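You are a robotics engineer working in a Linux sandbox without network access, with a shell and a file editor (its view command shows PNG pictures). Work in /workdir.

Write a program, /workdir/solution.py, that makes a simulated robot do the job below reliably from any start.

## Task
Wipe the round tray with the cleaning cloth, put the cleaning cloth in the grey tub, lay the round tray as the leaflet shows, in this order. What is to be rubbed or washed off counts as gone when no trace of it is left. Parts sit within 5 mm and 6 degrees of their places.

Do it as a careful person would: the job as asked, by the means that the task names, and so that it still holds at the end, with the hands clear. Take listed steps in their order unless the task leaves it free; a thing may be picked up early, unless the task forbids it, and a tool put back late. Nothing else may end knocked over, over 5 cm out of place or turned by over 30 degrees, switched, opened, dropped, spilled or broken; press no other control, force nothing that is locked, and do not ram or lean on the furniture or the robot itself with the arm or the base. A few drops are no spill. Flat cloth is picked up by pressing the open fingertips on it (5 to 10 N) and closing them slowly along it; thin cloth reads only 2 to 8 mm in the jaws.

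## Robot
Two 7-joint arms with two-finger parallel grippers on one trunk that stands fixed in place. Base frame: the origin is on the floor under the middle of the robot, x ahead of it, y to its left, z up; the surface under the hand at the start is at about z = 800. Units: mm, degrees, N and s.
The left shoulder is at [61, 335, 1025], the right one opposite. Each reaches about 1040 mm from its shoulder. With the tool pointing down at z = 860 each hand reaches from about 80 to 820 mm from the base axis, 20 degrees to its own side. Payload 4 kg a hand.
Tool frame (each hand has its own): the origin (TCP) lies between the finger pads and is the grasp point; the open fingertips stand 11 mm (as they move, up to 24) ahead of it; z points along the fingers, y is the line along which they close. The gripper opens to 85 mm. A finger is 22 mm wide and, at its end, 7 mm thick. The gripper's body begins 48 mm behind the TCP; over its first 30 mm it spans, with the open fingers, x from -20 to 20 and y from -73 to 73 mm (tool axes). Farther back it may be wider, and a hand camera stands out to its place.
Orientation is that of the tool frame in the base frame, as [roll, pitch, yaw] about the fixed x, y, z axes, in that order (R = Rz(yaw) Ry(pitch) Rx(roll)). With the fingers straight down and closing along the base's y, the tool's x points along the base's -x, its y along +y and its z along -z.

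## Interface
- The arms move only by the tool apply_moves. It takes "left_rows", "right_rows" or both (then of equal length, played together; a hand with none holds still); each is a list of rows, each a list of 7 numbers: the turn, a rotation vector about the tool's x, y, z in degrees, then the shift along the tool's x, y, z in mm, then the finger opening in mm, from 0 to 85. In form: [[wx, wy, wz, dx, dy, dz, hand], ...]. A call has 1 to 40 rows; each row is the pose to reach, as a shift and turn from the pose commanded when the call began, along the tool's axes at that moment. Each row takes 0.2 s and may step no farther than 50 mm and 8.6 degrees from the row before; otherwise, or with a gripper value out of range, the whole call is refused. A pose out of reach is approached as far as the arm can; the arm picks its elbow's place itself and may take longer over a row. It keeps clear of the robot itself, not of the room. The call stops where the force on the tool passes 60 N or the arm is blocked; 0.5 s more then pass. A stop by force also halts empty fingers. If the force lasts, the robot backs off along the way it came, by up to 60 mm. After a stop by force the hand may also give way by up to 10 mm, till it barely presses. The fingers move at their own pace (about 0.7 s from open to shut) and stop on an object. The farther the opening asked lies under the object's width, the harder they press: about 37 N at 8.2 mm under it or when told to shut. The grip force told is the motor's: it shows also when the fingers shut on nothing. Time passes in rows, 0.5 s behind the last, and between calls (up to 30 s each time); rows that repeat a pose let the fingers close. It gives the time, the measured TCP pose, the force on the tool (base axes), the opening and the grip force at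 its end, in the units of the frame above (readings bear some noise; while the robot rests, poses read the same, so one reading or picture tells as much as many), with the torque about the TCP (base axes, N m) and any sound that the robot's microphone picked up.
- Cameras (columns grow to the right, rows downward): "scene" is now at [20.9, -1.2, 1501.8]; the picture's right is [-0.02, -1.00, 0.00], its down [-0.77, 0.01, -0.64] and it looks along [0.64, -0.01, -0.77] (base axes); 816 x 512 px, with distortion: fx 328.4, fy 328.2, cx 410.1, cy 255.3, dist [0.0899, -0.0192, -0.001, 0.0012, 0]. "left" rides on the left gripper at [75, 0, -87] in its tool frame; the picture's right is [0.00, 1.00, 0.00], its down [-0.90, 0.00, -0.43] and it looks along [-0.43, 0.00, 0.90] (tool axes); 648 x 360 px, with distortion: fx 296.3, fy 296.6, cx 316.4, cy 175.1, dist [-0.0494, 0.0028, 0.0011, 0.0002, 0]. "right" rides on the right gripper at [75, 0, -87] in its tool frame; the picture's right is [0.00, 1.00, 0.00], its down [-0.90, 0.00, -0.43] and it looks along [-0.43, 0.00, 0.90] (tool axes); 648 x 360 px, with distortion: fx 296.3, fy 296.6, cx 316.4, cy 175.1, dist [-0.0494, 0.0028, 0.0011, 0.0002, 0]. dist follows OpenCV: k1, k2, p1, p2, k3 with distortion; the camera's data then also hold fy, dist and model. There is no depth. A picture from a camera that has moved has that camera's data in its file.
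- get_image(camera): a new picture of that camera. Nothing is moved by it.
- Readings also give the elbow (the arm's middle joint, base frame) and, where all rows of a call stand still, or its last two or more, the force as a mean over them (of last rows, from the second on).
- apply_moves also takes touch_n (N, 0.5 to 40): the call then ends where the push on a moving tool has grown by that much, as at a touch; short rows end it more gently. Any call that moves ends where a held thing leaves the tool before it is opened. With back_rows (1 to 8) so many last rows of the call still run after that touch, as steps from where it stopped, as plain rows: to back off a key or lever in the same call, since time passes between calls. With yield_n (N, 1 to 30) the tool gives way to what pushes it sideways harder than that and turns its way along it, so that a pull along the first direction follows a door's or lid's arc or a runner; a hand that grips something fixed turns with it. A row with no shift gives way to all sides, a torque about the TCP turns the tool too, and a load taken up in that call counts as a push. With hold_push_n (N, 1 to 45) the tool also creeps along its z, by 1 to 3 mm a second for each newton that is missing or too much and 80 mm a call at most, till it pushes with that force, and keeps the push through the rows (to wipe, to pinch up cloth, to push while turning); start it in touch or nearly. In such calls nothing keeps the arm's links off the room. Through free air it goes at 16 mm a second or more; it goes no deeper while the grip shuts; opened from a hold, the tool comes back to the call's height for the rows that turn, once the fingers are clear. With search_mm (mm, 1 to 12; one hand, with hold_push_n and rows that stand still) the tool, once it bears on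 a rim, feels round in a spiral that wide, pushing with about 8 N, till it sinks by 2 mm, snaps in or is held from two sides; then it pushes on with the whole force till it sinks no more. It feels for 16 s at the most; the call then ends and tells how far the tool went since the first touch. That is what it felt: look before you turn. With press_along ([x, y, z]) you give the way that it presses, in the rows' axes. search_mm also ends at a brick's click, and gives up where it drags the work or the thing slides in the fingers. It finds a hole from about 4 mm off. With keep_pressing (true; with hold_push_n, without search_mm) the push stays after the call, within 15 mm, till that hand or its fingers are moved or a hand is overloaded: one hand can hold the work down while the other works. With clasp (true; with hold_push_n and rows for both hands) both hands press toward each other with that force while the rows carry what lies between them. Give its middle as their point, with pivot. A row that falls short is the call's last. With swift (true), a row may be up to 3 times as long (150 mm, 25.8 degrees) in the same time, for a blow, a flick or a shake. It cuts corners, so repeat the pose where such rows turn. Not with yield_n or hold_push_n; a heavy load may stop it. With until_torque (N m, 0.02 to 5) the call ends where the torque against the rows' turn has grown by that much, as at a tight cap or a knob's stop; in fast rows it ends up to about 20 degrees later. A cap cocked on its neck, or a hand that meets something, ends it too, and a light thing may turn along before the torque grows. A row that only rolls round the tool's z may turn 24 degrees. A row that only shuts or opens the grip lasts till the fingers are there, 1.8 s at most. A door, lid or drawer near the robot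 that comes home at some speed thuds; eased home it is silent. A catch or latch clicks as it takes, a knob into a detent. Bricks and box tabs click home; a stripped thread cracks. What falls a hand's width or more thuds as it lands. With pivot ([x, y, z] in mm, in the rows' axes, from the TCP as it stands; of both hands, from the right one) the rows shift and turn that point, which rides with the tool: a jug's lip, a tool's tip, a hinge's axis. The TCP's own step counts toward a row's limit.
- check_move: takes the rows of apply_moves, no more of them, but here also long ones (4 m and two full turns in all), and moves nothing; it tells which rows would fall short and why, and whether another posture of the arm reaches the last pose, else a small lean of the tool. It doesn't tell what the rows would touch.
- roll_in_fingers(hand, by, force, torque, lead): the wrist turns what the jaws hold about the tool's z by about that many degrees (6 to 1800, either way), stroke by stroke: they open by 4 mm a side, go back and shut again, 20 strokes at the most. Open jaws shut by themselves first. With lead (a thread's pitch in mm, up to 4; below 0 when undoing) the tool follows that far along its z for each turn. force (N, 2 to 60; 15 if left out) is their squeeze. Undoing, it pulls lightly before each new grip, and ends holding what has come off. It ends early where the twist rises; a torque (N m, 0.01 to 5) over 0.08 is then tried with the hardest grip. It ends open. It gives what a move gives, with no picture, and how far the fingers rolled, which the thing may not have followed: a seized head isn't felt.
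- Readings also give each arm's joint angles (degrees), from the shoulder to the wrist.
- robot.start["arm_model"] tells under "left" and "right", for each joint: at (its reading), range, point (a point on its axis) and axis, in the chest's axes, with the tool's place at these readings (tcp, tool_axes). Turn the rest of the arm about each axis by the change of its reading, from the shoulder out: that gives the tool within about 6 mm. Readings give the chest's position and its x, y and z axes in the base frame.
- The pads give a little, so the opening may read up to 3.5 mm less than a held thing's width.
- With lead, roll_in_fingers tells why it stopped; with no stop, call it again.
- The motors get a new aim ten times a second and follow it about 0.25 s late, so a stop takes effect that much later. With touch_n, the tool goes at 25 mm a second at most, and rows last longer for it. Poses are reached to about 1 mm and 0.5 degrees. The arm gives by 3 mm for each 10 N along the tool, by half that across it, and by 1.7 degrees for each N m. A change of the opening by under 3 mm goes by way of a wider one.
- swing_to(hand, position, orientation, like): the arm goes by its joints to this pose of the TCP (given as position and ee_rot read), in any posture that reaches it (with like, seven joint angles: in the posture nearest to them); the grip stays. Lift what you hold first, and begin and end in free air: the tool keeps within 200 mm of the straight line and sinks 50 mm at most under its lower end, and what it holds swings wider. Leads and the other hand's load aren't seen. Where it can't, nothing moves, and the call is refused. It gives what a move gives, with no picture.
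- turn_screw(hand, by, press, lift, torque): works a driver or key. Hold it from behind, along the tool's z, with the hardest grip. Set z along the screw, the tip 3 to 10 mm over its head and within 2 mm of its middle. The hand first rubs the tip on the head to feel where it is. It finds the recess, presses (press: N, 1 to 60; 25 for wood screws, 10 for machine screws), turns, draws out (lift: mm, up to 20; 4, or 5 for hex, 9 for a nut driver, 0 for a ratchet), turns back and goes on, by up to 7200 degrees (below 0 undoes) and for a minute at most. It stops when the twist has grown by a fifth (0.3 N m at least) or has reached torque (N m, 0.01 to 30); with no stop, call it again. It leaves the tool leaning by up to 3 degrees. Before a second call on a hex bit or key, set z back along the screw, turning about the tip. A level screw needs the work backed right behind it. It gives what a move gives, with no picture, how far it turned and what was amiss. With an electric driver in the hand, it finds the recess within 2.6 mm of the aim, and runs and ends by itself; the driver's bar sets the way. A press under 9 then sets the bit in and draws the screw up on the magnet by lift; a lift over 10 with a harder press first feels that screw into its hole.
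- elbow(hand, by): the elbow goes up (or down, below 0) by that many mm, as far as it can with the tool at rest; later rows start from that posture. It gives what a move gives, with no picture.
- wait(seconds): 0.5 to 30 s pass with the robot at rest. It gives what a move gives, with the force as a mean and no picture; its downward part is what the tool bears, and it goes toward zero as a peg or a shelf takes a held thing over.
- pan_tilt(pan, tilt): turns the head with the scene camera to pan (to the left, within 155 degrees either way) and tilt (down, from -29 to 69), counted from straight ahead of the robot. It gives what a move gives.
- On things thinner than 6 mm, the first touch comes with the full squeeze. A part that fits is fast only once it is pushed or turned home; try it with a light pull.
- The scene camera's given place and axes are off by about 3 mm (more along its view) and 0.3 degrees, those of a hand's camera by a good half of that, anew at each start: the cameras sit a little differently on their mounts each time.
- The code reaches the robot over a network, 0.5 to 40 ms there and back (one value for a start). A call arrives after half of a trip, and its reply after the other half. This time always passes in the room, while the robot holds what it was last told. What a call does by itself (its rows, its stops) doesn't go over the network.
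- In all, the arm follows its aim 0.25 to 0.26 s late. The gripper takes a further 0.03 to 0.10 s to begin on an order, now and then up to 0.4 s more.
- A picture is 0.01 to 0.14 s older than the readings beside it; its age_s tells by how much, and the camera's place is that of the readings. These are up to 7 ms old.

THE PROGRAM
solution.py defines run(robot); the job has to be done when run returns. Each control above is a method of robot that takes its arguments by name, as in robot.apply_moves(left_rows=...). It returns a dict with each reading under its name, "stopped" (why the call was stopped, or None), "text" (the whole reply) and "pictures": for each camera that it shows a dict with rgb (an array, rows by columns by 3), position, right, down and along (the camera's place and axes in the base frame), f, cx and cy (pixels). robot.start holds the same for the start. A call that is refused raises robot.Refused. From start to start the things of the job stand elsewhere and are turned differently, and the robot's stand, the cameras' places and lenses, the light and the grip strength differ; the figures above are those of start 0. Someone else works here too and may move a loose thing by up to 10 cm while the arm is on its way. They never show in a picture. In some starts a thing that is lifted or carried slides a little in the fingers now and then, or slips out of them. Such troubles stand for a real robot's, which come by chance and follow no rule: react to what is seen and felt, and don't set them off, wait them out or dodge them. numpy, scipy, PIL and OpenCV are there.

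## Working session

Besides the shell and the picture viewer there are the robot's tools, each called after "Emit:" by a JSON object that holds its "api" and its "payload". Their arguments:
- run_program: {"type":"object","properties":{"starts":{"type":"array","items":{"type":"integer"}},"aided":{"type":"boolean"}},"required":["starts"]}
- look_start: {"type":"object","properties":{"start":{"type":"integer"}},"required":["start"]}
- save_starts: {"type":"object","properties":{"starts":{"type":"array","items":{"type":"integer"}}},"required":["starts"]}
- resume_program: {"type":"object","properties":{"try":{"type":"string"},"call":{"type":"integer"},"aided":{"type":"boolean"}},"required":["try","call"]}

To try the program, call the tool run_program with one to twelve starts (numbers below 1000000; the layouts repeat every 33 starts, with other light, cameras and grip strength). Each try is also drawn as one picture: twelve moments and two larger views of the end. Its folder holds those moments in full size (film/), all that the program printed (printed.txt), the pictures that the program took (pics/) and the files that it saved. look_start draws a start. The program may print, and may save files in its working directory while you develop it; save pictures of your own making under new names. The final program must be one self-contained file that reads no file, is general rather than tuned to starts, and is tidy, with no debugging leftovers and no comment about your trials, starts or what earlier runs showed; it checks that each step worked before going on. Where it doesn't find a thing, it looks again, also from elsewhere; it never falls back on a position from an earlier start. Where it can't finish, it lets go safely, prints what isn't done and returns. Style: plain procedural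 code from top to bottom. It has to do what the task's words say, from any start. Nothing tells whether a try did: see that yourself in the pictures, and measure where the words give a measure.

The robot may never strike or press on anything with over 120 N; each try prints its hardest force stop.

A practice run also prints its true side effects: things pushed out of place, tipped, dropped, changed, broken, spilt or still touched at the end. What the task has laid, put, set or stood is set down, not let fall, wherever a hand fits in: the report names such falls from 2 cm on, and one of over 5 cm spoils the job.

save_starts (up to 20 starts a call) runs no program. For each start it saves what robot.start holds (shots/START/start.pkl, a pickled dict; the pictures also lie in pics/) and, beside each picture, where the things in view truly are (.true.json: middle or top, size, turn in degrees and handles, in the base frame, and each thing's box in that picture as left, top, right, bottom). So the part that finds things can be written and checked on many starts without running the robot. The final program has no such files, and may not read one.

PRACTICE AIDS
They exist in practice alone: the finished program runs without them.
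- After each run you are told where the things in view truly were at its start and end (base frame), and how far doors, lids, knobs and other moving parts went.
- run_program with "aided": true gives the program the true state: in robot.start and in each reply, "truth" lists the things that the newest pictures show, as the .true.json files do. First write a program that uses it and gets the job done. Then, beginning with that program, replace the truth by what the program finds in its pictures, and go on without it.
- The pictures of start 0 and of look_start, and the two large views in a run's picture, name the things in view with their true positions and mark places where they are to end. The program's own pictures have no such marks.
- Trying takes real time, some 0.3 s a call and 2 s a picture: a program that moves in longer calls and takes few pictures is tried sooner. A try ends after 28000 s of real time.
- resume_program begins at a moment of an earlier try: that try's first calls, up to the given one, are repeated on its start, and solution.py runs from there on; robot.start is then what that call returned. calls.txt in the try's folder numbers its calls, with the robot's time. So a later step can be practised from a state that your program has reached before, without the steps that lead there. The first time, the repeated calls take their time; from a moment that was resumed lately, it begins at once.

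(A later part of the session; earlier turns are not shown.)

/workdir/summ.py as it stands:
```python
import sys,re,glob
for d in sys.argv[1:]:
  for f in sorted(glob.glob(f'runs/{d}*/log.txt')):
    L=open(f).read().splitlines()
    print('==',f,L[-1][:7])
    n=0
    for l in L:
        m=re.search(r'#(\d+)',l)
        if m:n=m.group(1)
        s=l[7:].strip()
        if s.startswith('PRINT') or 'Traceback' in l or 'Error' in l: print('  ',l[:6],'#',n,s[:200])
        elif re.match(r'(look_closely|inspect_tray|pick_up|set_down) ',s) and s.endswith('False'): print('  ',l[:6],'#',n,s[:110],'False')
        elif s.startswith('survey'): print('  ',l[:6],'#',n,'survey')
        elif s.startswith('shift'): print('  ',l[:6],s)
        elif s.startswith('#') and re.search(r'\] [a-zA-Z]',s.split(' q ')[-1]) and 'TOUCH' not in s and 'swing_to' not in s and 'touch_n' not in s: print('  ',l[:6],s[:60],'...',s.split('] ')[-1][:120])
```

Emit:
{"api": "run_program", "payload": {"starts": [497,506,523,405,417,426,601,603,604,607,608,613], "aided": true}}

```text
start 497: the program ran to its end; ended at 652 s after 372 calls; force stops 0; side effects: none; picture: runs/024_start497/film.png
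truly, at the start (base frame, mm): cleaning cloth middle [686.0, -145.0, 818.0]; round tray middle [692.0, -145.0, 815.0], turned -90.0 degrees; cloth tub top [383.0, -218.0, 804.0], turned -89.0 degrees; coaster middle [339.0, 80.0, 810.0], turned -90.0 degrees; tooth beaker middle [320.0, -15.0, 848.0], turned -177.0 degrees; coaster middle [523.0, 84.0, 806.0], turned 164.0 degrees; tooth beaker middle [433.0, -33.0, 848.0], turned -27.0 degrees; oblong soap dish middle [339.0, 255.0, 810.0], turned -90.0 degrees; wrapped soap middle [520.0, 436.0, 811.0], turned -146.0 degrees; cotton pad jar middle [519.0, 326.0, 830.0], turned 99.0 degrees; jar lid middle [427.0, 181.0, 819.0], turned 11.0 degrees; grey tub middle [383.0, -218.0, 827.0], turned -89.0 degrees; steel service tray middle [385.0, 125.0, 807.0], turned -90.0 degrees
truly, at the end (base frame, mm): cleaning cloth middle [385.0, -220.0, 817.0]; round tray middle [692.0, -145.0, 815.0], turned -90.0 degrees; cloth tub top [383.0, -218.0, 804.0], turned -89.0 degrees; coaster middle [743.0, -191.0, 811.0], turned -150.0 degrees; tooth beaker middle [743.0, -100.0, 854.0], turned 168.0 degrees; coaster middle [742.0, -101.0, 811.0], turned -173.0 degrees; tooth beaker middle [743.0, -190.0, 854.0], turned -40.0 degrees; oblong soap dish middle [643.0, -106.0, 811.0], turned -90.0 degrees; wrapped soap middle [504.0, 420.0, 811.0], turned -141.0 degrees; cotton pad jar middle [644.0, -200.0, 835.0], turned 62.0 degrees; jar lid middle [644.0, -199.0, 873.0], turned 0.0 degrees; grey tub middle [383.0, -218.0, 827.0], turned -89.0 degrees; squeegee middle [603.0, 768.0, 812.0], turned 90.0 degrees
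truly, parts that move: amenity box lid turns from 0 (shut) to 100 (open) degrees: -0 at the start, -0 to -0 on the way, -0 at the end; towel ring turns from 0 (shut) to 100 (open) degrees: 0 at the start, 0 to 0 on the way, 0 at the end; basin stopper slides from 0 (shut) to 13 (open) mm: 13 at the start, 13 to 13 on the way, 13 at the end; right cupboard door turns from 0 (shut) to 100 (open) degrees: 0 at the start, 0 to 0 on the way, 0 at the end; top drawer slides from 0 (shut) to 380 (open) mm: 0 at the start, 0 to 0 on the way, 0 at the end
Not done: lay the round tray (not in place: soap).

start 506: the program ran to its end; ended at 577 s after 332 calls; force stops 0; side effects: none; picture: runs/024_start506/film.png
truly, at the start (base frame, mm): cleaning cloth middle [686.0, -45.0, 818.0]; round tray middle [692.0, -45.0, 815.0], turned -90.0 degrees; cloth tub top [410.0, -110.0, 804.0], turned -100.0 degrees; coaster middle [342.0, 192.0, 810.0], turned 53.0 degrees; tooth beaker middle [431.0, 180.0, 848.0], turned -90.0 degrees; coaster middle [339.0, 90.0, 810.0], turned -90.0 degrees; tooth beaker middle [450.0, 90.0, 848.0], turned -148.0 degrees; oblong soap dish middle [446.0, 269.0, 810.0], turned -106.0 degrees; wrapped soap middle [374.0, 369.0, 815.0], turned -83.0 degrees; cotton pad jar middle [528.0, 314.0, 830.0], turned 180.0 degrees; jar lid middle [464.0, 513.0, 815.0], turned -36.0 degrees; grey tub middle [410.0, -110.0, 827.0], turned -100.0 degrees; steel service tray middle [385.0, 225.0, 807.0], turned -90.0 degrees
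truly, at the end (base frame, mm): cleaning cloth middle [411.0, -111.0, 817.0]; round tray middle [692.0, -45.0, 815.0], turned -90.0 degrees; cloth tub top [410.0, -110.0, 804.0], turned -100.0 degrees; coaster middle [744.0, -89.0, 811.0], turned 16.0 degrees; tooth beaker middle [743.0, -90.0, 854.0], turned -138.0 degrees; coaster middle [742.0, 2.0, 811.0], turned -125.0 degrees; tooth beaker middle [742.0, 3.0, 854.0], turned -148.0 degrees; oblong soap dish middle [643.0, -5.0, 811.0], turned -90.0 degrees; wrapped soap middle [644.0, -6.0, 821.0], turned -90.0 degrees; cotton pad jar middle [642.0, -100.0, 835.0], turned 179.0 degrees; jar lid middle [642.0, -99.0, 873.0], turned -133.0 degrees
truly, parts that move: amenity box lid turns from 0 (shut) to 100 (open) degrees: -0 at the start, -0 to -0 on the way, -0 at the end; towel ring turns from 0 (shut) to 100 (open) degrees: 0 at the start, 0 to 0 on the way, 0 at the end; basin stopper slides from 0 (shut) to 13 (open) mm: 13 at the start, 13 to 13 on the way, 13 at the end; right cupboard door turns from 0 (shut) to 100 (open) degrees: 0 at the start, 0 to 0 on the way, 0 at the end; top drawer slides from 0 (shut) to 380 (open) mm: 0 at the start, 0 to 0 on the way, 0 at the end

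start 523: the program ran to its end; ended at 519 s after 304 calls; force stops 0; side effects: none; picture: runs/024_start523/film.png
truly, at the start (base frame, mm): cleaning cloth middle [736.0, -246.0, 818.0]; round tray middle [742.0, -245.0, 815.0], turned -90.0 degrees; cloth tub top [450.0, -308.0, 804.0], turned -84.0 degrees; coaster middle [495.0, -74.0, 810.0], turned -28.0 degrees; tooth beaker middle [564.0, 155.0, 844.0], turned 6.0 degrees; coaster middle [380.0, -116.0, 810.0], turned 171.0 degrees; tooth beaker middle [575.0, 61.0, 844.0], turned 5.0 degrees; oblong soap dish middle [389.0, 155.0, 810.0], turned -90.0 degrees; wrapped soap middle [389.0, 63.0, 815.0], turned -90.0 degrees; cotton pad jar middle [560.0, 270.0, 830.0], turned 175.0 degrees; jar lid middle [481.0, 65.0, 819.0], turned -90.0 degrees; steel service tray middle [435.0, 25.0, 807.0], turned -90.0 degrees; grey tub middle [450.0, -308.0, 827.0], turned -84.0 degrees
truly, at the end (base frame, mm): cleaning cloth middle [451.0, -311.0, 817.0]; round tray middle [742.0, -245.0, 815.0], turned -90.0 degrees; cloth tub top [450.0, -308.0, 804.0], turned -84.0 degrees; coaster middle [793.0, -290.0, 811.0], turned -40.0 degrees; tooth beaker middle [793.0, -290.0, 854.0], turned -65.0 degrees; coaster middle [791.0, -199.0, 811.0], turned 39.0 degrees; tooth beaker middle [792.0, -200.0, 854.0], turned -32.0 degrees; oblong soap dish middle [690.0, -203.0, 811.0], turned -90.0 degrees; wrapped soap middle [691.0, -204.0, 821.0], turned -90.0 degrees; cotton pad jar middle [692.0, -299.0, 835.0], turned 115.0 degrees; jar lid middle [692.0, -300.0, 873.0], turned -136.0 degrees; grey tub middle [450.0, -308.0, 827.0], turned -84.0 degrees; squeegee middle [653.0, 668.0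, 812.0], turned 90.0 degrees
truly, parts that move: amenity box lid turns from 0 (shut) to 100 (open) degrees: -0 at the start, -0 to -0 on the way, -0 at the end; towel ring turns from 0 (shut) to 100 (open) degrees: 0 at the start, 0 to 0 on the way, 0 at the end; basin stopper slides from 0 (shut) to 13 (open) mm: 13 at the start, 13 to 13 on the way, 13 at the end

start 405: the program ran to its end; ended at 604 s after 343 calls; force stops 0; side effects: none; picture: runs/024_start405/film.png
truly, at the start (base frame, mm): cleaning cloth middle [686.0, -146.0, 818.0]; round tray middle [692.0, -145.0, 815.0], turned -90.0 degrees; cloth tub top [378.0, -212.0, 804.0], turned -84.0 degrees; coaster middle [330.0, 133.0, 810.0], turned -105.0 degrees; tooth beaker middle [405.0, 378.0, 844.0], turned 66.0 degrees; coaster middle [339.0, -10.0, 810.0], turned -90.0 degrees; tooth beaker middle [433.0, 155.0, 848.0], turned 169.0 degrees; oblong soap dish middle [339.0, 255.0, 810.0], turned -90.0 degrees; wrapped soap middle [516.0, 218.0, 811.0], turned 80.0 degrees; cotton pad jar middle [431.0, 255.0, 834.0], turned -90.0 degrees; jar lid middle [527.0, 112.0, 815.0], turned 54.0 degrees; grey tub middle [378.0, -212.0, 827.0], turned -84.0 degrees; steel service tray middle [385.0, 125.0, 807.0], turned -90.0 degrees
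truly, at the end (base frame, mm): cleaning cloth middle [379.0, -210.0, 817.0]; round tray middle [692.0, -145.0, 815.0], turned -90.0 degrees; cloth tub top [378.0, -212.0, 804.0], turned -84.0 degrees; coaster middle [743.0, -192.0, 811.0], turned -127.0 degrees; tooth beaker middle [743.0, -100.0, 854.0], turned 66.0 degrees; coaster middle [742.0, -99.0, 811.0], turned -150.0 degrees; tooth beaker middle [744.0, -191.0, 854.0], turned 133.0 degrees; oblong soap dish middle [642.0, -106.0, 811.0], turned -90.0 degrees; wrapped soap middle [641.0, -105.0, 821.0], turned -90.0 degrees; cotton pad jar middle [643.0, -200.0, 835.0], turned -116.0 degrees; jar lid middle [644.0, -201.0, 873.0], turned 51.0 degrees; grey tub middle [378.0, -212.0, 827.0], turned -84.0 degrees; squeegee middle [603.0, 768.0, 812.0], turned 90.0 degrees
truly, parts that move: amenity box lid turns from 0 (shut) to 100 (open) degrees: -0 at the start, -0 to -0 on the way, -0 at the end; towel ring turns from 0 (shut) to 100 (open) degrees: 0 at the start, 0 to 0 on the way, 0 at the end; right cupboard door turns from 0 (shut) to 100 (open) degrees: 0 at the start, 0 to 0 on the way, 0 at the end; basin stopper slides from 0 (shut) to 13 (open) mm: 13 at the start, 13 to 13 on the way, 13 at the end

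start 417: the program ran to its end; ended at 616 s after 367 calls; force stops 0; side effects: none; picture: runs/024_start417/film.png
truly, at the start (base frame, mm): cleaning cloth middle [736.0, -246.0, 818.0]; round tray middle [742.0, -245.0, 815.0], turned -90.0 degrees; cloth tub top [472.0, -315.0, 804.0], turned -93.0 degrees; coaster middle [573.0, -35.0, 806.0], turned 32.0 degrees; tooth beaker middle [560.0, 163.0, 844.0], turned 11.0 degrees; coaster middle [389.0, -110.0, 810.0], turned -90.0 degrees; tooth beaker middle [578.0, 77.0, 844.0], turned 161.0 degrees; oblong soap dish middle [580.0, 333.0, 806.0], turned -159.0 degrees; wrapped soap middle [360.0, 84.0, 815.0], turned -94.0 degrees; cotton pad jar middle [481.0, 155.0, 834.0], turned -90.0 degrees; jar lid middle [456.0, -28.0, 819.0], turned 156.0 degrees; grey tub middle [472.0, -315.0, 827.0], turned -93.0 degrees; steel service tray middle [435.0, 25.0, 807.0], turned -90.0 degrees
truly, at the end (base frame, mm): cleaning cloth middle [473.0, -319.0, 817.0]; round tray middle [742.0, -245.0, 815.0], turned -90.0 degrees; cloth tub top [472.0, -315.0, 804.0], turned -93.0 degrees; coaster middle [793.0, -201.0, 811.0], turned 68.0 degrees; tooth beaker middle [792.0, -291.0, 854.0], turned -60.0 degrees; coaster middle [791.0, -293.0, 811.0], turned 150.0 degrees; tooth beaker middle [793.0, -200.0, 854.0], turned 79.0 degrees; oblong soap dish middle [689.0, -204.0, 811.0], turned 90.0 degrees; wrapped soap middle [688.0, -204.0, 821.0], turned -90.0 degrees; cotton pad jar middle [692.0, -299.0, 835.0], turned -126.0 degrees; jar lid middle [691.0, -300.0, 873.0], turned 119.0 degrees; grey tub middle [472.0, -315.0, 827.0], turned -93.0 degrees; squeegee middle [653.0, 668.0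, 812.0], turned 90.0 degrees
truly, parts that move: amenity box lid turns from 0 (shut) to 100 (open) degrees: -0 at the start, -0 to -0 on the way, -0 at the end; towel ring turns from 0 (shut) to 100 (open) degrees: 0 at the start, 0 to 0 on the way, 0 at the end; basin stopper slides from 0 (shut) to 13 (open) mm: 13 at the start, 13 to 13 on the way, 13 at the end

start 426: the program ran to its end; ended at 448 s after 241 calls; force stops 0; side effects: none; picture: runs/024_start426/film.png
truly, at the start (base frame, mm): cleaning cloth middle [686.0, -146.0, 818.0]; round tray middle [692.0, -145.0, 815.0], turned -90.0 degrees; cloth tub top [408.0, -203.0, 804.0], turned -101.0 degrees; coaster middle [339.0, 80.0, 810.0], turned -90.0 degrees; tooth beaker middle [431.0, 80.0, 848.0], turned -90.0 degrees; coaster middle [339.0, -10.0, 810.0], turned -90.0 degrees; tooth beaker middle [431.0, -10.0, 848.0], turned -90.0 degrees; oblong soap dish middle [339.0, 255.0, 810.0], turned -90.0 degrees; wrapped soap middle [528.0, 63.0, 811.0], turned 79.0 degrees; cotton pad jar middle [522.0, 318.0, 830.0], turned -123.0 degrees; jar lid middle [435.0, 273.0, 819.0], turned -15.0 degrees; grey tub middle [408.0, -203.0, 827.0], turned -101.0 degrees; steel service tray middle [385.0, 125.0, 807.0], turned -90.0 degrees; leaflet middle [932.0, -160.0, 967.0], turned -90.0 degrees
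truly, at the end (base frame, mm): cleaning cloth middle [408.0, -207.0, 817.0]; round tray middle [692.0, -145.0, 815.0], turned -90.0 degrees; cloth tub top [408.0, -203.0, 804.0], turned -101.0 degrees; coaster middle [742.0, -99.0, 811.0], turned -30.0 degrees; tooth beaker middle [741.0, -189.0, 854.0], turned -139.0 degrees; coaster middle [742.0, -189.0, 811.0], turned -162.0 degrees; tooth beaker middle [741.0, -98.0, 854.0], turned -78.0 degrees; oblong soap dish middle [642.0, -104.0, 811.0], turned -90.0 degrees; wrapped soap middle [641.0, -105.0, 821.0], turned -90.0 degrees; cotton pad jar middle [643.0, -199.0, 835.0], turned -146.0 degrees; jar lid middle [642.0, -199.0, 873.0], turned -73.0 degrees; grey tub middle [408.0, -203.0, 827.0], turned -101.0 degrees; squeegee middle [603.0, 768.0, 812.0], turned 90.0 degrees
truly, parts that move: amenity box lid turns from 0 (shut) to 100 (open) degrees: -0 at the start, -0 to -0 on the way, -0 at the end; towel ring turns from 0 (shut) to 100 (open) degrees: 0 at the start, 0 to 0 on the way, 0 at the end; basin stopper slides from 0 (shut) to 13 (open) mm: 13 at the start, 13 to 13 on the way, 13 at the end; right cupboard door turns from 0 (shut) to 100 (open) degrees: 0 at the start, 0 to 0 on the way, 0 at the end

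start 601: the program ran to its end; ended at 434 s after 243 calls; force stops 0; side effects: none; picture: runs/024_start601/film.png
truly, at the start (base frame, mm): cleaning cloth middle [686.0, -146.0, 818.0]; round tray middle [692.0, -145.0, 815.0], turned -90.0 degrees; cloth tub top [392.0, -197.0, 804.0], turned -96.0 degrees; coaster middle [331.0, 76.0, 810.0], turned -118.0 degrees; tooth beaker middle [510.0, 167.0, 844.0], turned -61.0 degrees; coaster middle [432.0, -13.0, 810.0], turned 85.0 degrees; tooth beaker middle [327.0, 170.0, 848.0], turned -97.0 degrees; oblong soap dish middle [339.0, 255.0, 810.0], turned -90.0 degrees; wrapped soap middle [419.0, 163.0, 815.0], turned -91.0 degrees; cotton pad jar middle [431.0, 255.0, 834.0], turned -90.0 degrees; jar lid middle [518.0, 275.0, 815.0], turned 90.0 degrees; grey tub middle [392.0, -197.0, 827.0], turned -96.0 degrees; steel service tray middle [385.0, 125.0, 807.0], turned -90.0 degrees
truly, at the end (base frame, mm): cleaning cloth middle [393.0, -199.0, 817.0]; round tray middle [692.0, -145.0, 815.0], turned -90.0 degrees; cloth tub top [392.0, -197.0, 804.0], turned -96.0 degrees; coaster middle [742.0, -98.0, 811.0], turned -82.0 degrees; tooth beaker middle [741.0, -98.0, 854.0], turned -61.0 degrees; coaster middle [742.0, -190.0, 811.0], turned 38.0 degrees; tooth beaker middle [742.0, -189.0, 854.0], turned -144.0 degrees; oblong soap dish middle [643.0, -104.0, 811.0], turned -90.0 degrees; wrapped soap middle [643.0, -104.0, 821.0], turned -90.0 degrees; cotton pad jar middle [642.0, -199.0, 835.0], turned -126.0 degrees; jar lid middle [643.0, -199.0, 873.0], turned 90.0 degrees; grey tub middle [392.0, -197.0, 827.0], turned -96.0 degrees; squeegee middle [603.0, 768.0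, 812.0], turned 90.0 degrees
truly, parts that move: amenity box lid turns from 0 (shut) to 100 (open) degrees: -0 at the start, -0 to -0 on the way, -0 at the end; towel ring turns from 0 (shut) to 100 (open) degrees: 0 at the start, 0 to 0 on the way, 0 at the end; basin stopper slides from 0 (shut) to 13 (open) mm: 13 at the start, 13 to 13 on the way, 13 at the end; right cupboard door turns from 0 (shut) to 100 (open) degrees: 0 at the start, 0 to 0 on the way, 0 at the end

start 603: the program ran to its end; ended at 504 s after 292 calls; force stops 0; side effects: none; picture: runs/024_start603/film.png
truly, at the start (base frame, mm): cleaning cloth middle [686.0, -146.0, 818.0]; round tray middle [692.0, -145.0, 815.0], turned -90.0 degrees; cloth tub top [378.0, -212.0, 804.0], turned -84.0 degrees; coaster middle [330.0, 133.0, 810.0], turned -105.0 degrees; tooth beaker middle [405.0, 378.0, 844.0], turned 66.0 degrees; coaster middle [339.0, -10.0, 810.0], turned -90.0 degrees; tooth beaker middle [433.0, 155.0, 848.0], turned 169.0 degrees; oblong soap dish middle [339.0, 255.0, 810.0], turned -90.0 degrees; wrapped soap middle [516.0, 218.0, 811.0], turned 80.0 degrees; cotton pad jar middle [431.0, 255.0, 834.0], turned -90.0 degrees; jar lid middle [527.0, 112.0, 815.0], turned 54.0 degrees; steel service tray middle [385.0, 125.0, 807.0], turned -90.0 degrees; grey tub middle [378.0, -212.0, 827.0], turned -84.0 degrees
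truly, at the end (base frame, mm): cleaning cloth middle [379.0, -212.0, 816.0]; round tray middle [692.0, -145.0, 815.0], turned -90.0 degrees; cloth tub top [378.0, -212.0, 804.0], turned -84.0 degrees; coaster middle [741.0, -191.0, 811.0], turned -129.0 degrees; tooth beaker middle [744.0, -98.0, 854.0], turned 67.0 degrees; coaster middle [742.0, -98.0, 811.0], turned -149.0 degrees; tooth beaker middle [741.0, -191.0, 854.0], turned 133.0 degrees; oblong soap dish middle [642.0, -104.0, 811.0], turned -90.0 degrees; wrapped soap middle [643.0, -103.0, 821.0], turned -90.0 degrees; cotton pad jar middle [641.0, -200.0, 835.0], turned -138.0 degrees; jar lid middle [642.0, -200.0, 873.0], turned 54.0 degrees; grey tub middle [378.0, -212.0, 827.0], turned -84.0 degrees; squeegee middle [603.0, 768.0, 812.0], turned 90.0 degrees
truly, parts that move: amenity box lid turns from 0 (shut) to 100 (open) degrees: -0 at the start, -0 to -0 on the way, -0 at the end; towel ring turns from 0 (shut) to 100 (open) degrees: 0 at the start, 0 to 0 on the way, 0 at the end; right cupboard door turns from 0 (shut) to 100 (open) degrees: 0 at the start, 0 to 0 on the way, 0 at the end; basin stopper slides from 0 (shut) to 13 (open) mm: 13 at the start, 13 to 13 on the way, 13 at the end

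start 604: the program ran to its end; ended at 700 s after 408 calls; force stops 0; side effects: none; picture: runs/024_start604/film.png
truly, at the start (base frame, mm): cleaning cloth middle [686.0, -196.0, 818.0]; round tray middle [692.0, -195.0, 815.0], turned -90.0 degrees; cloth tub top [389.0, -260.0, 804.0], turned -99.0 degrees; coaster middle [475.0, 395.0, 806.0], turned 54.0 degrees; tooth beaker middle [522.0, 17.0, 844.0], turned -97.0 degrees; coaster middle [527.0, 184.0, 806.0], turned -121.0 degrees; tooth beaker middle [428.0, -6.0, 848.0], turned -95.0 degrees; oblong soap dish middle [334.0, 188.0, 810.0], turned -90.0 degrees; wrapped soap middle [319.0, 75.0, 815.0], turned 135.0 degrees; cotton pad jar middle [417.0, 160.0, 834.0], turned -58.0 degrees; jar lid middle [329.0, -12.0, 819.0], turned -92.0 degrees; steel service tray middle [380.0, 58.0, 807.0], turned -90.0 degrees; grey tub middle [389.0, -260.0, 827.0], turned -99.0 degrees
truly, at the end (base frame, mm): cleaning cloth middle [388.0, -263.0, 817.0]; round tray middle [692.0, -195.0, 815.0], turned -90.0 degrees; cloth tub top [389.0, -260.0, 804.0], turned -99.0 degrees; coaster middle [741.0, -242.0, 811.0], turned 6.0 degrees; tooth beaker middle [740.0, -148.0, 854.0], turned -74.0 degrees; coaster middle [739.0, -149.0, 811.0], turned -67.0 degrees; tooth beaker middle [741.0, -241.0, 854.0], turned -149.0 degrees; oblong soap dish middle [640.0, -155.0, 811.0], turned -90.0 degrees; wrapped soap middle [641.0, -158.0, 821.0], turned -89.0 degrees; cotton pad jar middle [641.0, -250.0, 835.0], turned -90.0 degrees; jar lid middle [642.0, -251.0, 873.0], turned -116.0 degrees; grey tub middle [389.0, -260.0, 827.0], turned -99.0 degrees; squeegee middle [603.0, 718.0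, 812.0], turned 90.0 degrees
truly, parts that move: amenity box lid turns from 0 (shut) to 100 (open) degrees: -0 at the start, -0 to -0 on the way, -0 at the end; towel ring turns from 0 (shut) to 100 (open) degrees: 0 at the start, 0 to 0 on the way, 0 at the end; top drawer slides from 0 (shut) to 380 (open) mm: 0 at the start, 0 to 0 on the way, 0 at the end; basin stopper slides from 0 (shut) to 13 (open) mm: 13 at the start, 13 to 13 on the way, 13 at the end

start 607: the program ran to its end; ended at 458 s after 254 calls; force stops 0; side effects: none; picture: runs/024_start607/film.png
truly, at the start (base frame, mm): cleaning cloth middle [736.0, -196.0, 818.0]; round tray middle [742.0, -195.0, 815.0], turned -90.0 degrees; cloth tub top [416.0, -252.0, 804.0], turned -89.0 degrees; coaster middle [389.0, 30.0, 810.0], turned -90.0 degrees; tooth beaker middle [481.0, 30.0, 848.0], turned -90.0 degrees; coaster middle [389.0, -60.0, 810.0], turned -90.0 degrees; tooth beaker middle [504.0, -67.0, 848.0], turned 117.0 degrees; oblong soap dish middle [454.0, 205.0, 810.0], turned -77.0 degrees; wrapped soap middle [369.0, 185.0, 815.0], turned 179.0 degrees; cotton pad jar middle [579.0, 176.0, 830.0], turned 131.0 degrees; jar lid middle [481.0, 115.0, 819.0], turned -90.0 degrees; grey tub middle [416.0, -252.0, 827.0], turned -89.0 degrees; steel service tray middle [435.0, 75.0, 807.0], turned -90.0 degrees
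truly, at the end (base frame, mm): cleaning cloth middle [420.0, -255.0, 817.0]; round tray middle [742.0, -195.0, 815.0], turned -90.0 degrees; cloth tub top [416.0, -252.0, 804.0], turned -89.0 degrees; coaster middle [791.0, -150.0, 811.0], turned -54.0 degrees; tooth beaker middle [793.0, -241.0, 854.0], turned -150.0 degrees; coaster middle [793.0, -240.0, 811.0], turned 138.0 degrees; tooth beaker middle [793.0, -150.0, 854.0], turned 129.0 degrees; oblong soap dish middle [692.0, -155.0, 811.0], turned -90.0 degrees; wrapped soap middle [693.0, -154.0, 821.0], turned -91.0 degrees; cotton pad jar middle [691.0, -250.0, 835.0], turned 131.0 degrees; jar lid middle [692.0, -251.0, 873.0], turned -126.0 degrees; grey tub middle [416.0, -252.0, 827.0], turned -89.0 degrees; squeegee middle [653.0, 718.0, 812.0], turned 90.0 degrees
truly, parts that move: amenity box lid turns from 0 (shut) to 100 (open) degrees: -0 at the start, -0 to -0 on the way, -0 at the end; towel ring turns from 0 (shut) to 100 (open) degrees: 0 at the start, 0 to 0 on the way, 0 at the end; basin stopper slides from 0 (shut) to 13 (open) mm: 13 at the start, 13 to 13 on the way, 13 at the end; right cupboard door turns from 0 (shut) to 100 (open) degrees: 0 at the start, 0 to 0 on the way, 0 at the end

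start 608: the program ran to its end; ended at 562 s after 305 calls; force stops 0; side effects: none; picture: runs/024_start608/film.png
truly, at the start (base frame, mm): cleaning cloth middle [686.0, -95.0, 818.0]; round tray middle [692.0, -95.0, 815.0], turned -90.0 degrees; cloth tub top [370.0, -171.0, 804.0], turned -84.0 degrees; coaster middle [339.0, 130.0, 810.0], turned -90.0 degrees; tooth beaker middle [431.0, 130.0, 848.0], turned -90.0 degrees; coaster middle [320.0, 45.0, 810.0], turned -159.0 degrees; tooth beaker middle [431.0, 40.0, 848.0], turned -90.0 degrees; oblong soap dish middle [453.0, 464.0, 806.0], turned 128.0 degrees; wrapped soap middle [363.0, 272.0, 815.0], turned 106.0 degrees; cotton pad jar middle [431.0, 305.0, 834.0], turned -90.0 degrees; jar lid middle [515.0, 240.0, 815.0], turned -100.0 degrees; steel service tray middle [385.0, 175.0, 807.0], turned -90.0 degrees; grey tub middle [370.0, -171.0, 827.0], turned -84.0 degrees
truly, at the end (base frame, mm): cleaning cloth middle [373.0, -173.0, 817.0]; round tray middle [692.0, -95.0, 815.0], turned -90.0 degrees; cloth tub top [370.0, -171.0, 804.0], turned -84.0 degrees; coaster middle [744.0, -48.0, 811.0], turned -37.0 degrees; tooth beaker middle [742.0, -138.0, 854.0], turned -150.0 degrees; coaster middle [743.0, -140.0, 811.0], turned -134.0 degrees; tooth beaker middle [744.0, -48.0, 854.0], turned -78.0 degrees; oblong soap dish middle [643.0, -53.0, 811.0], turned -90.0 degrees; wrapped soap middle [643.0, -53.0, 821.0], turned -89.0 degrees; cotton pad jar middle [643.0, -149.0, 835.0], turned -126.0 degrees; jar lid middle [642.0, -149.0, 873.0], turned -104.0 degrees; grey tub middle [370.0, -171.0, 827.0], turned -84.0 degrees; squeegee middle [603.0,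 818.0, 812.0], turned 90.0 degrees
truly, parts that move: amenity box lid turns from 0 (shut) to 100 (open) degrees: -0 at the start, -0 to -0 on the way, -0 at the end; towel ring turns from 0 (shut) to 100 (open) degrees: 0 at the start, 0 to 0 on the way, 0 at the end; right cupboard door turns from 0 (shut) to 100 (open) degrees: 0 at the start, 0 to 0 on the way, 0 at the end; basin stopper slides from 0 (shut) to 13 (open) mm: 13 at the start, 13 to 13 on the way, 13 at the end; top drawer slides from 0 (shut) to 380 (open) mm: 0 at the start, 0 to 0 on the way, 0 at the end

start 613: the program ran to its end; ended at 613 s after 330 calls; force stops 0; side effects: none; picture: runs/024_start613/film.png
truly, at the start (base frame, mm): cleaning cloth middle [736.0, -146.0, 818.0]; round tray middle [742.0, -145.0, 815.0], turned -90.0 degrees; cloth tub top [436.0, -223.0, 804.0], turned -91.0 degrees; coaster middle [381.0, 87.0, 810.0], turned -179.0 degrees; tooth beaker middle [578.0, 187.0, 844.0], turned -147.0 degrees; coaster middle [482.0, 135.0, 810.0], turned -149.0 degrees; tooth beaker middle [481.0, -10.0, 848.0], turned -90.0 degrees; oblong soap dish middle [389.0, 255.0, 810.0], turned -90.0 degrees; wrapped soap middle [556.0, -89.0, 811.0], turned 101.0 degrees; cotton pad jar middle [491.0, 356.0, 830.0], turned -83.0 degrees; jar lid middle [369.0, 165.0, 819.0], turned 97.0 degrees; steel service tray middle [435.0, 125.0, 807.0], turned -90.0 degrees; grey tub middle [436.0, -223.0, 827.0], turned -91.0 degrees
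truly, at the end (base frame, mm): cleaning cloth middle [440.0, -224.0, 817.0]; round tray middle [742.0, -145.0, 815.0], turned -90.0 degrees; cloth tub top [436.0, -223.0, 804.0], turned -91.0 degrees; coaster middle [791.0, -192.0, 811.0], turned 13.0 degrees; tooth beaker middle [792.0, -99.0, 854.0], turned -159.0 degrees; coaster middle [791.0, -99.0, 811.0], turned -87.0 degrees; tooth beaker middle [791.0, -191.0, 854.0], turned -115.0 degrees; oblong soap dish middle [692.0, -104.0, 811.0], turned -90.0 degrees; wrapped soap middle [693.0, -104.0, 821.0], turned -89.0 degrees; cotton pad jar middle [692.0, -200.0, 835.0], turned -155.0 degrees; jar lid middle [692.0, -201.0, 873.0], turned 86.0 degrees; grey tub middle [436.0, -223.0, 827.0], turned -91.0 degrees; squeegee middle [653.0, 768.0, 812.0], turned 90.0 degrees
truly, parts that move: amenity box lid turns from 0 (shut) to 100 (open) degrees: -0 at the start, -0 to -0 on the way, -0 at the end; towel ring turns from 0 (shut) to 100 (open) degrees: 0 at the start, 0 to 0 on the way, 0 at the end; top drawer slides from 0 (shut) to 380 (open) mm: 0 at the start, 0 to 0 on the way, 0 at the end; basin stopper slides from 0 (shut) to 13 (open) mm: 13 at the start, 13 to 13 on the way, 13 at the end; right cupboard door turns from 0 (shut) to 100 (open) degrees: 0 at the start, 0 to 0 on the way, 0 at the end
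```

```bash
cd /workdir; python summ.py 024 | grep -v shift | cut -c1-150 | head -70
```

```text
== runs/024_start405/log.txt  603.6 
     31.2 # 16 survey
    161.8 #79 r n16 [417.4  23.7 890.6] w 42.4 f [0.3 0.2 0. ] q [ 41  ... stopped in row 16 (right hand): the held thing left the tool
    161.8 # 79 set_down <plan right <jar [431.  253.6 804. ] y0.0 s0.79>->[ 641.7 -201.2  805. ] w54 take[429.8 254.  851.3   False
    491.8 # 272 pick_up <plan left <soap [516.2 219.3 800. ] y79.0 s0.76>->[337.1 -11.7 804. ] w60 take[512.2 220.1 832.  -11. False
    529.4 # 298 survey
== runs/024_start417/log.txt  615.8 
     30.4 # 16 survey
== runs/024_start426/log.txt  447.7 
     32.5 # 16 survey
== runs/024_start497/log.txt  652.5 
     30.6 # 16 survey
    344.4 #188 r n15 [574.1  33.  928.1] w 45.1 f [ 0.3 -0.2  0. ] q [ ... stopped in row 15 (right hand): the held thing left the tool
    344.4 # 188 set_down <plan right <beaker [320.7 -15.6 804. ] y0.0 s0.63>->[ 743.6 -191.4  810. ] w57.6 take[321.1 -14.7 88 False
    354.7 # 198 look_closely <beaker [521.4 -69.7 854.5] y-0.0 s0.20 lean[-7.2 37.4] UPSET> => False False
    376.1 # 213 survey
    535.1 #299 l n24 [458.9 354.6 858.5] w 48.3 f [-0.2  0.1 -0.5] q [ ... stopped in row 7 (left hand): the held thing left the tool
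    535.1 # 299 set_down <plan left <soap [519.7 435.8 800. ] y-145.8 s0.66>->[337.6 -11.6 804. ] w60 take[520.6 435.4 829.7 - False
    546.4 # 310 look_closely <soap [505.1 418.4 802. ] y-142.7 s0.51 lean[  0.1 -12. ] UPSET> => False False
    574.3 # 325 survey
    596.5 # 338 survey
    617.6 # 351 survey
    638.4 # 364 survey
    638.4 # 364 PRINT Not done: lay the round tray (not in place: soap).
== runs/024_start506/log.txt  577.3 
     34.3 # 16 survey
== runs/024_start523/log.txt  518.5 
     28.6 # 16 survey
    300.2 # 164 pick_up <plan right <lid [479.9  64.7 804. ] y0.0 s0.89>->[ 691.  -299.9  857.7] w17.7 take[479.9  64.7 841.   False
    336.2 # 190 survey
== runs/024_start601/log.txt  434.3 
     30.1 # 16 survey
== runs/024_start603/log.txt  504.0 
     32.3 # 16 survey
== runs/024_start604/log.txt  699.6 
     59.0 # 29 survey
    191.6 # 95 survey
    529.6 # 295 set_down <plan right <beaker [414.2  71.9 804. ] y0.0 s0.68>->[ 740.4 -241.7  810. ] w57.6 take[413.7  71.7 88 False
== runs/024_start607/log.txt  457.9 
     31.2 # 16 survey
== runs/024_start608/log.txt  561.8 
     32.7 # 16 survey
    245.2 #126 r n16 [380.7 203.9 881.7] w 50.6 f [ 0.6 -0.4  1.2] q [ ... stopped in row 8 (right hand): the held thing left the tool
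    245.2 # 126 set_down <plan right <coaster [338.7 130.6 804. ] y0.0 s0.59>->[742.4 -47.5 805. ] w62.6 take[334.2 130.1 825. False
== runs/024_start613/log.txt  612.9 
     58.1 # 29 survey
    228.0 #114 r n12 [666.7  -5.3 867.3] w 50.7 f [ 1.2 -0.2 -1. ] q [ ... stopped in row 1 (right hand): the held thing left the tool
    228.0 # 114 set_down <plan right <coaster [481.1 134.3 804. ] y0.0 s0.67>->[ 791.1 -191.6  805. ] w62.6 take[476.1 133.6 8 False
    261.1 # 135 pick_up <plan right <coaster [655.4  17.9 800. ] y0.0 s0.86>->[ 791.1 -191.6  805. ] w62.6 take[652.   20.4 82 False
    337.9 # 174 survey
```

```bash
cd /workdir && grep -n "soap\|PRINT\|calibrate\|shift" runs/024_start497/log.txt | grep -v "confirm\|CONF\|SURVEY" | sed 's/  */ /g' | cut -c1-230 | head -30
```

```text
28: 47.7 calibrate right => None
29: 47.7 shift [-0.5 0.7 -0.9]
101: 132.5 plan_next [<jar [ 643.1 -200.6 805. ] y-90.0> <coaster [ 743.1 -191.6 805. ] y-90.0> <coaster [743.1 -99.6 805. ] y-90.0>] [<lid [426.5 180.3 804. ] y0.0 s0.91> <soap [519.5 435.3 800. ] y-144.2 s0.66> <beaker [318.5 -1
166: 168.2 plan_next [<coaster [ 743.1 -191.6 805. ] y-90.0> <coaster [743.1 -99.6 805. ] y-90.0> <dish [ 643.1 -105.6 805. ] y-90.0>] [<lid [426.5 180.3 804. ] y0.0 s0.91> <soap [519.5 435.3 800. ] y-144.2 s0.66> <beaker [318.5 -
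235: 208.0 plan_next [<coaster [743.1 -99.6 805. ] y-90.0> <dish [ 643.1 -105.6 805. ] y-90.0>] [<lid [426.5 180.3 804. ] y0.0 s0.91> <soap [519.5 435.3 800. ] y-144.2 s0.66> <beaker [320.7 -15.7 804. ] y0.0 s0.63>] => <plan right
296: 241.9 plan_next [<dish [ 643.1 -105.6 805. ] y-90.0>] [<lid [426.5 180.3 804. ] y0.0 s0.91> <soap [519.5 435.3 800. ] y-144.2 s0.66> <beaker [320.7 -15.7 804. ] y0.0 s0.63>] => <plan right <dish [338. 253.8 804. ] y-92.0 s0.8
361: 281.9 plan_next [<lid [ 643.4 -200.4 857.7] y-90.0> <beaker [ 743.6 -191.4 810. ] y-90.0> <beaker [ 742.5 -101. 810. ] y-90.0>] [<lid [427.1 180.8 804. ] y0.0 s0.91> <soap [519.5 435.3 800. ] y-144.2 s0.66> <beaker [320.7 -15
423: 319.7 plan_next [<beaker [ 743.6 -191.4 810. ] y-90.0> <beaker [ 742.5 -101. 810. ] y-90.0> <soap [ 643.3 -106.4 810. ] y-90.0>] [<soap [519.5 435.3 800. ] y-144.2 s0.66> <beaker [320.7 -15.7 804. ] y0.0 s0.63> <beaker [431. 
503: 376.1 plan_next [<beaker [ 743.6 -191.4 810. ] y-90.0> <beaker [ 742.5 -101. 810. ] y-90.0> <soap [ 643.3 -106.4 810. ] y-90.0>] [<soap [520.6 437.9 800. ] y-144.2 s0.66> <beaker [430.6 -34.6 804. ] y0.0 s0.63> <beaker [529.9
512: 401.0 calibrate left => None
513: 401.0 shift [ 0.5 -1. -1. ]
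549: 436.7 plan_next [<beaker [ 743.6 -191.4 810. ] y-90.0> <beaker [ 742.5 -101. 810. ] y-90.0> <soap [ 643.3 -106.4 810. ] y-90.0>] [<soap [520.6 437.9 800. ] y-144.2 s0.66> <beaker [430.6 -34.6 804. ] y0.0 s0.63> <beaker [333.3
617: 479.8 plan_next [<beaker [ 742.5 -101. 810. ] y-90.0> <soap [ 643.3 -106.4 810. ] y-90.0>] [<soap [520.6 437.9 800. ] y-144.2 s0.66> <beaker [333.8 10.9 804. ] y0.0 s0.85>] => <plan right <beaker [333.8 10.9 804. ] y0.0 s0.85
670: 513.0 plan_next [<soap [ 643.3 -106.4 810. ] y-90.0>] [<soap [520.6 437.9 800. ] y-144.2 s0.66>] => <plan left <soap [520.6 437.9 800. ] y-144.2 s0.66>->[337.6 -11.6 804. ] w60 take[520.6 437.9 829.8 -54.2 0. ] put[337.6 -11.
677: 521.0 look_closely <soap [519.8 435.8 800. ] y-146.0 s0.66> => True
692: 532.2 pick_up <plan left <soap [519.7 435.8 800. ] y-145.8 s0.66>->[337.6 -11.6 804. ] w60 take[520.6 435.4 829.7 -55.7 0.1] put[337.6 -11.6 833.8 45. 0. ] c7.6 wide78> => True
695: 535.1 set_down <plan left <soap [519.7 435.8 800. ] y-145.8 s0.66>->[337.6 -11.6 804. ] w60 take[520.6 435.4 829.7 -55.7 0.1] put[337.6 -11.6 833.8 45. 0. ] c7.6 wide78> => False
708: 546.4 LEAN <soap [505.1 418.4 802. ] y-142.7 s0.51 lean[ 0.1 -12. ] UPSET> soap err [-1.2 -1.6 1.8] tilt 0 dyaw -1.7 False
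709: 546.4 measure_freely left <soap [505.1 418.4 802. ] y-142.7 s0.51 lean[ 0.1 -12. ] UPSET> . => False
710: 546.4 look_closely <soap [505.1 418.4 802. ] y-142.7 s0.51 lean[ 0.1 -12. ] UPSET> => False
711: 546.4 TRUTH soap[504.0, 420.0, 811.0]t0
712: 546.4 find_again left <soap [505.1 418.4 802. ] y-142.7 s0.51 lean[ 0.1 -12. ] UPSET> [458.9 354.6 800. ] => False
728: 557.5 transfer <plan left <soap [505.1 418.4 802. ] y-142.7 s0.51 lean[ 0.1 -12. ] UPSET>->[337.6 -11.6 804. ] w60 take[520.6 437.9 829.8 -54.2 0. ] put[337.6 -11.6 833.8 45. 0. ] c6.2 wide78> => False
743: 574.3 plan_next [<soap [ 643.3 -106.4 810. ] y-90.0>] [<soap [ 787.6 -204.1 805. ] y-114.4 s0.54>] => None
760: 596.5 plan_next [<soap [ 643.3 -106.4 810. ] y-90.0>] [<soap [ 787.6 -204.1 805. ] y-114.4 s0.54>] => None
777: 617.6 plan_next [<soap [ 643.3 -106.4 810. ] y-90.0>] [<soap [ 787.6 -204.1 805. ] y-114.4 s0.54>] => None
794: 638.4 plan_next [<soap [ 643.3 -106.4 810. ] y-90.0>] [<soap [ 787.6 -204.1 805. ] y-114.4 s0.54>] => None
795: 638.4 PRINT Not done: lay the round tray (not in place: soap).
```

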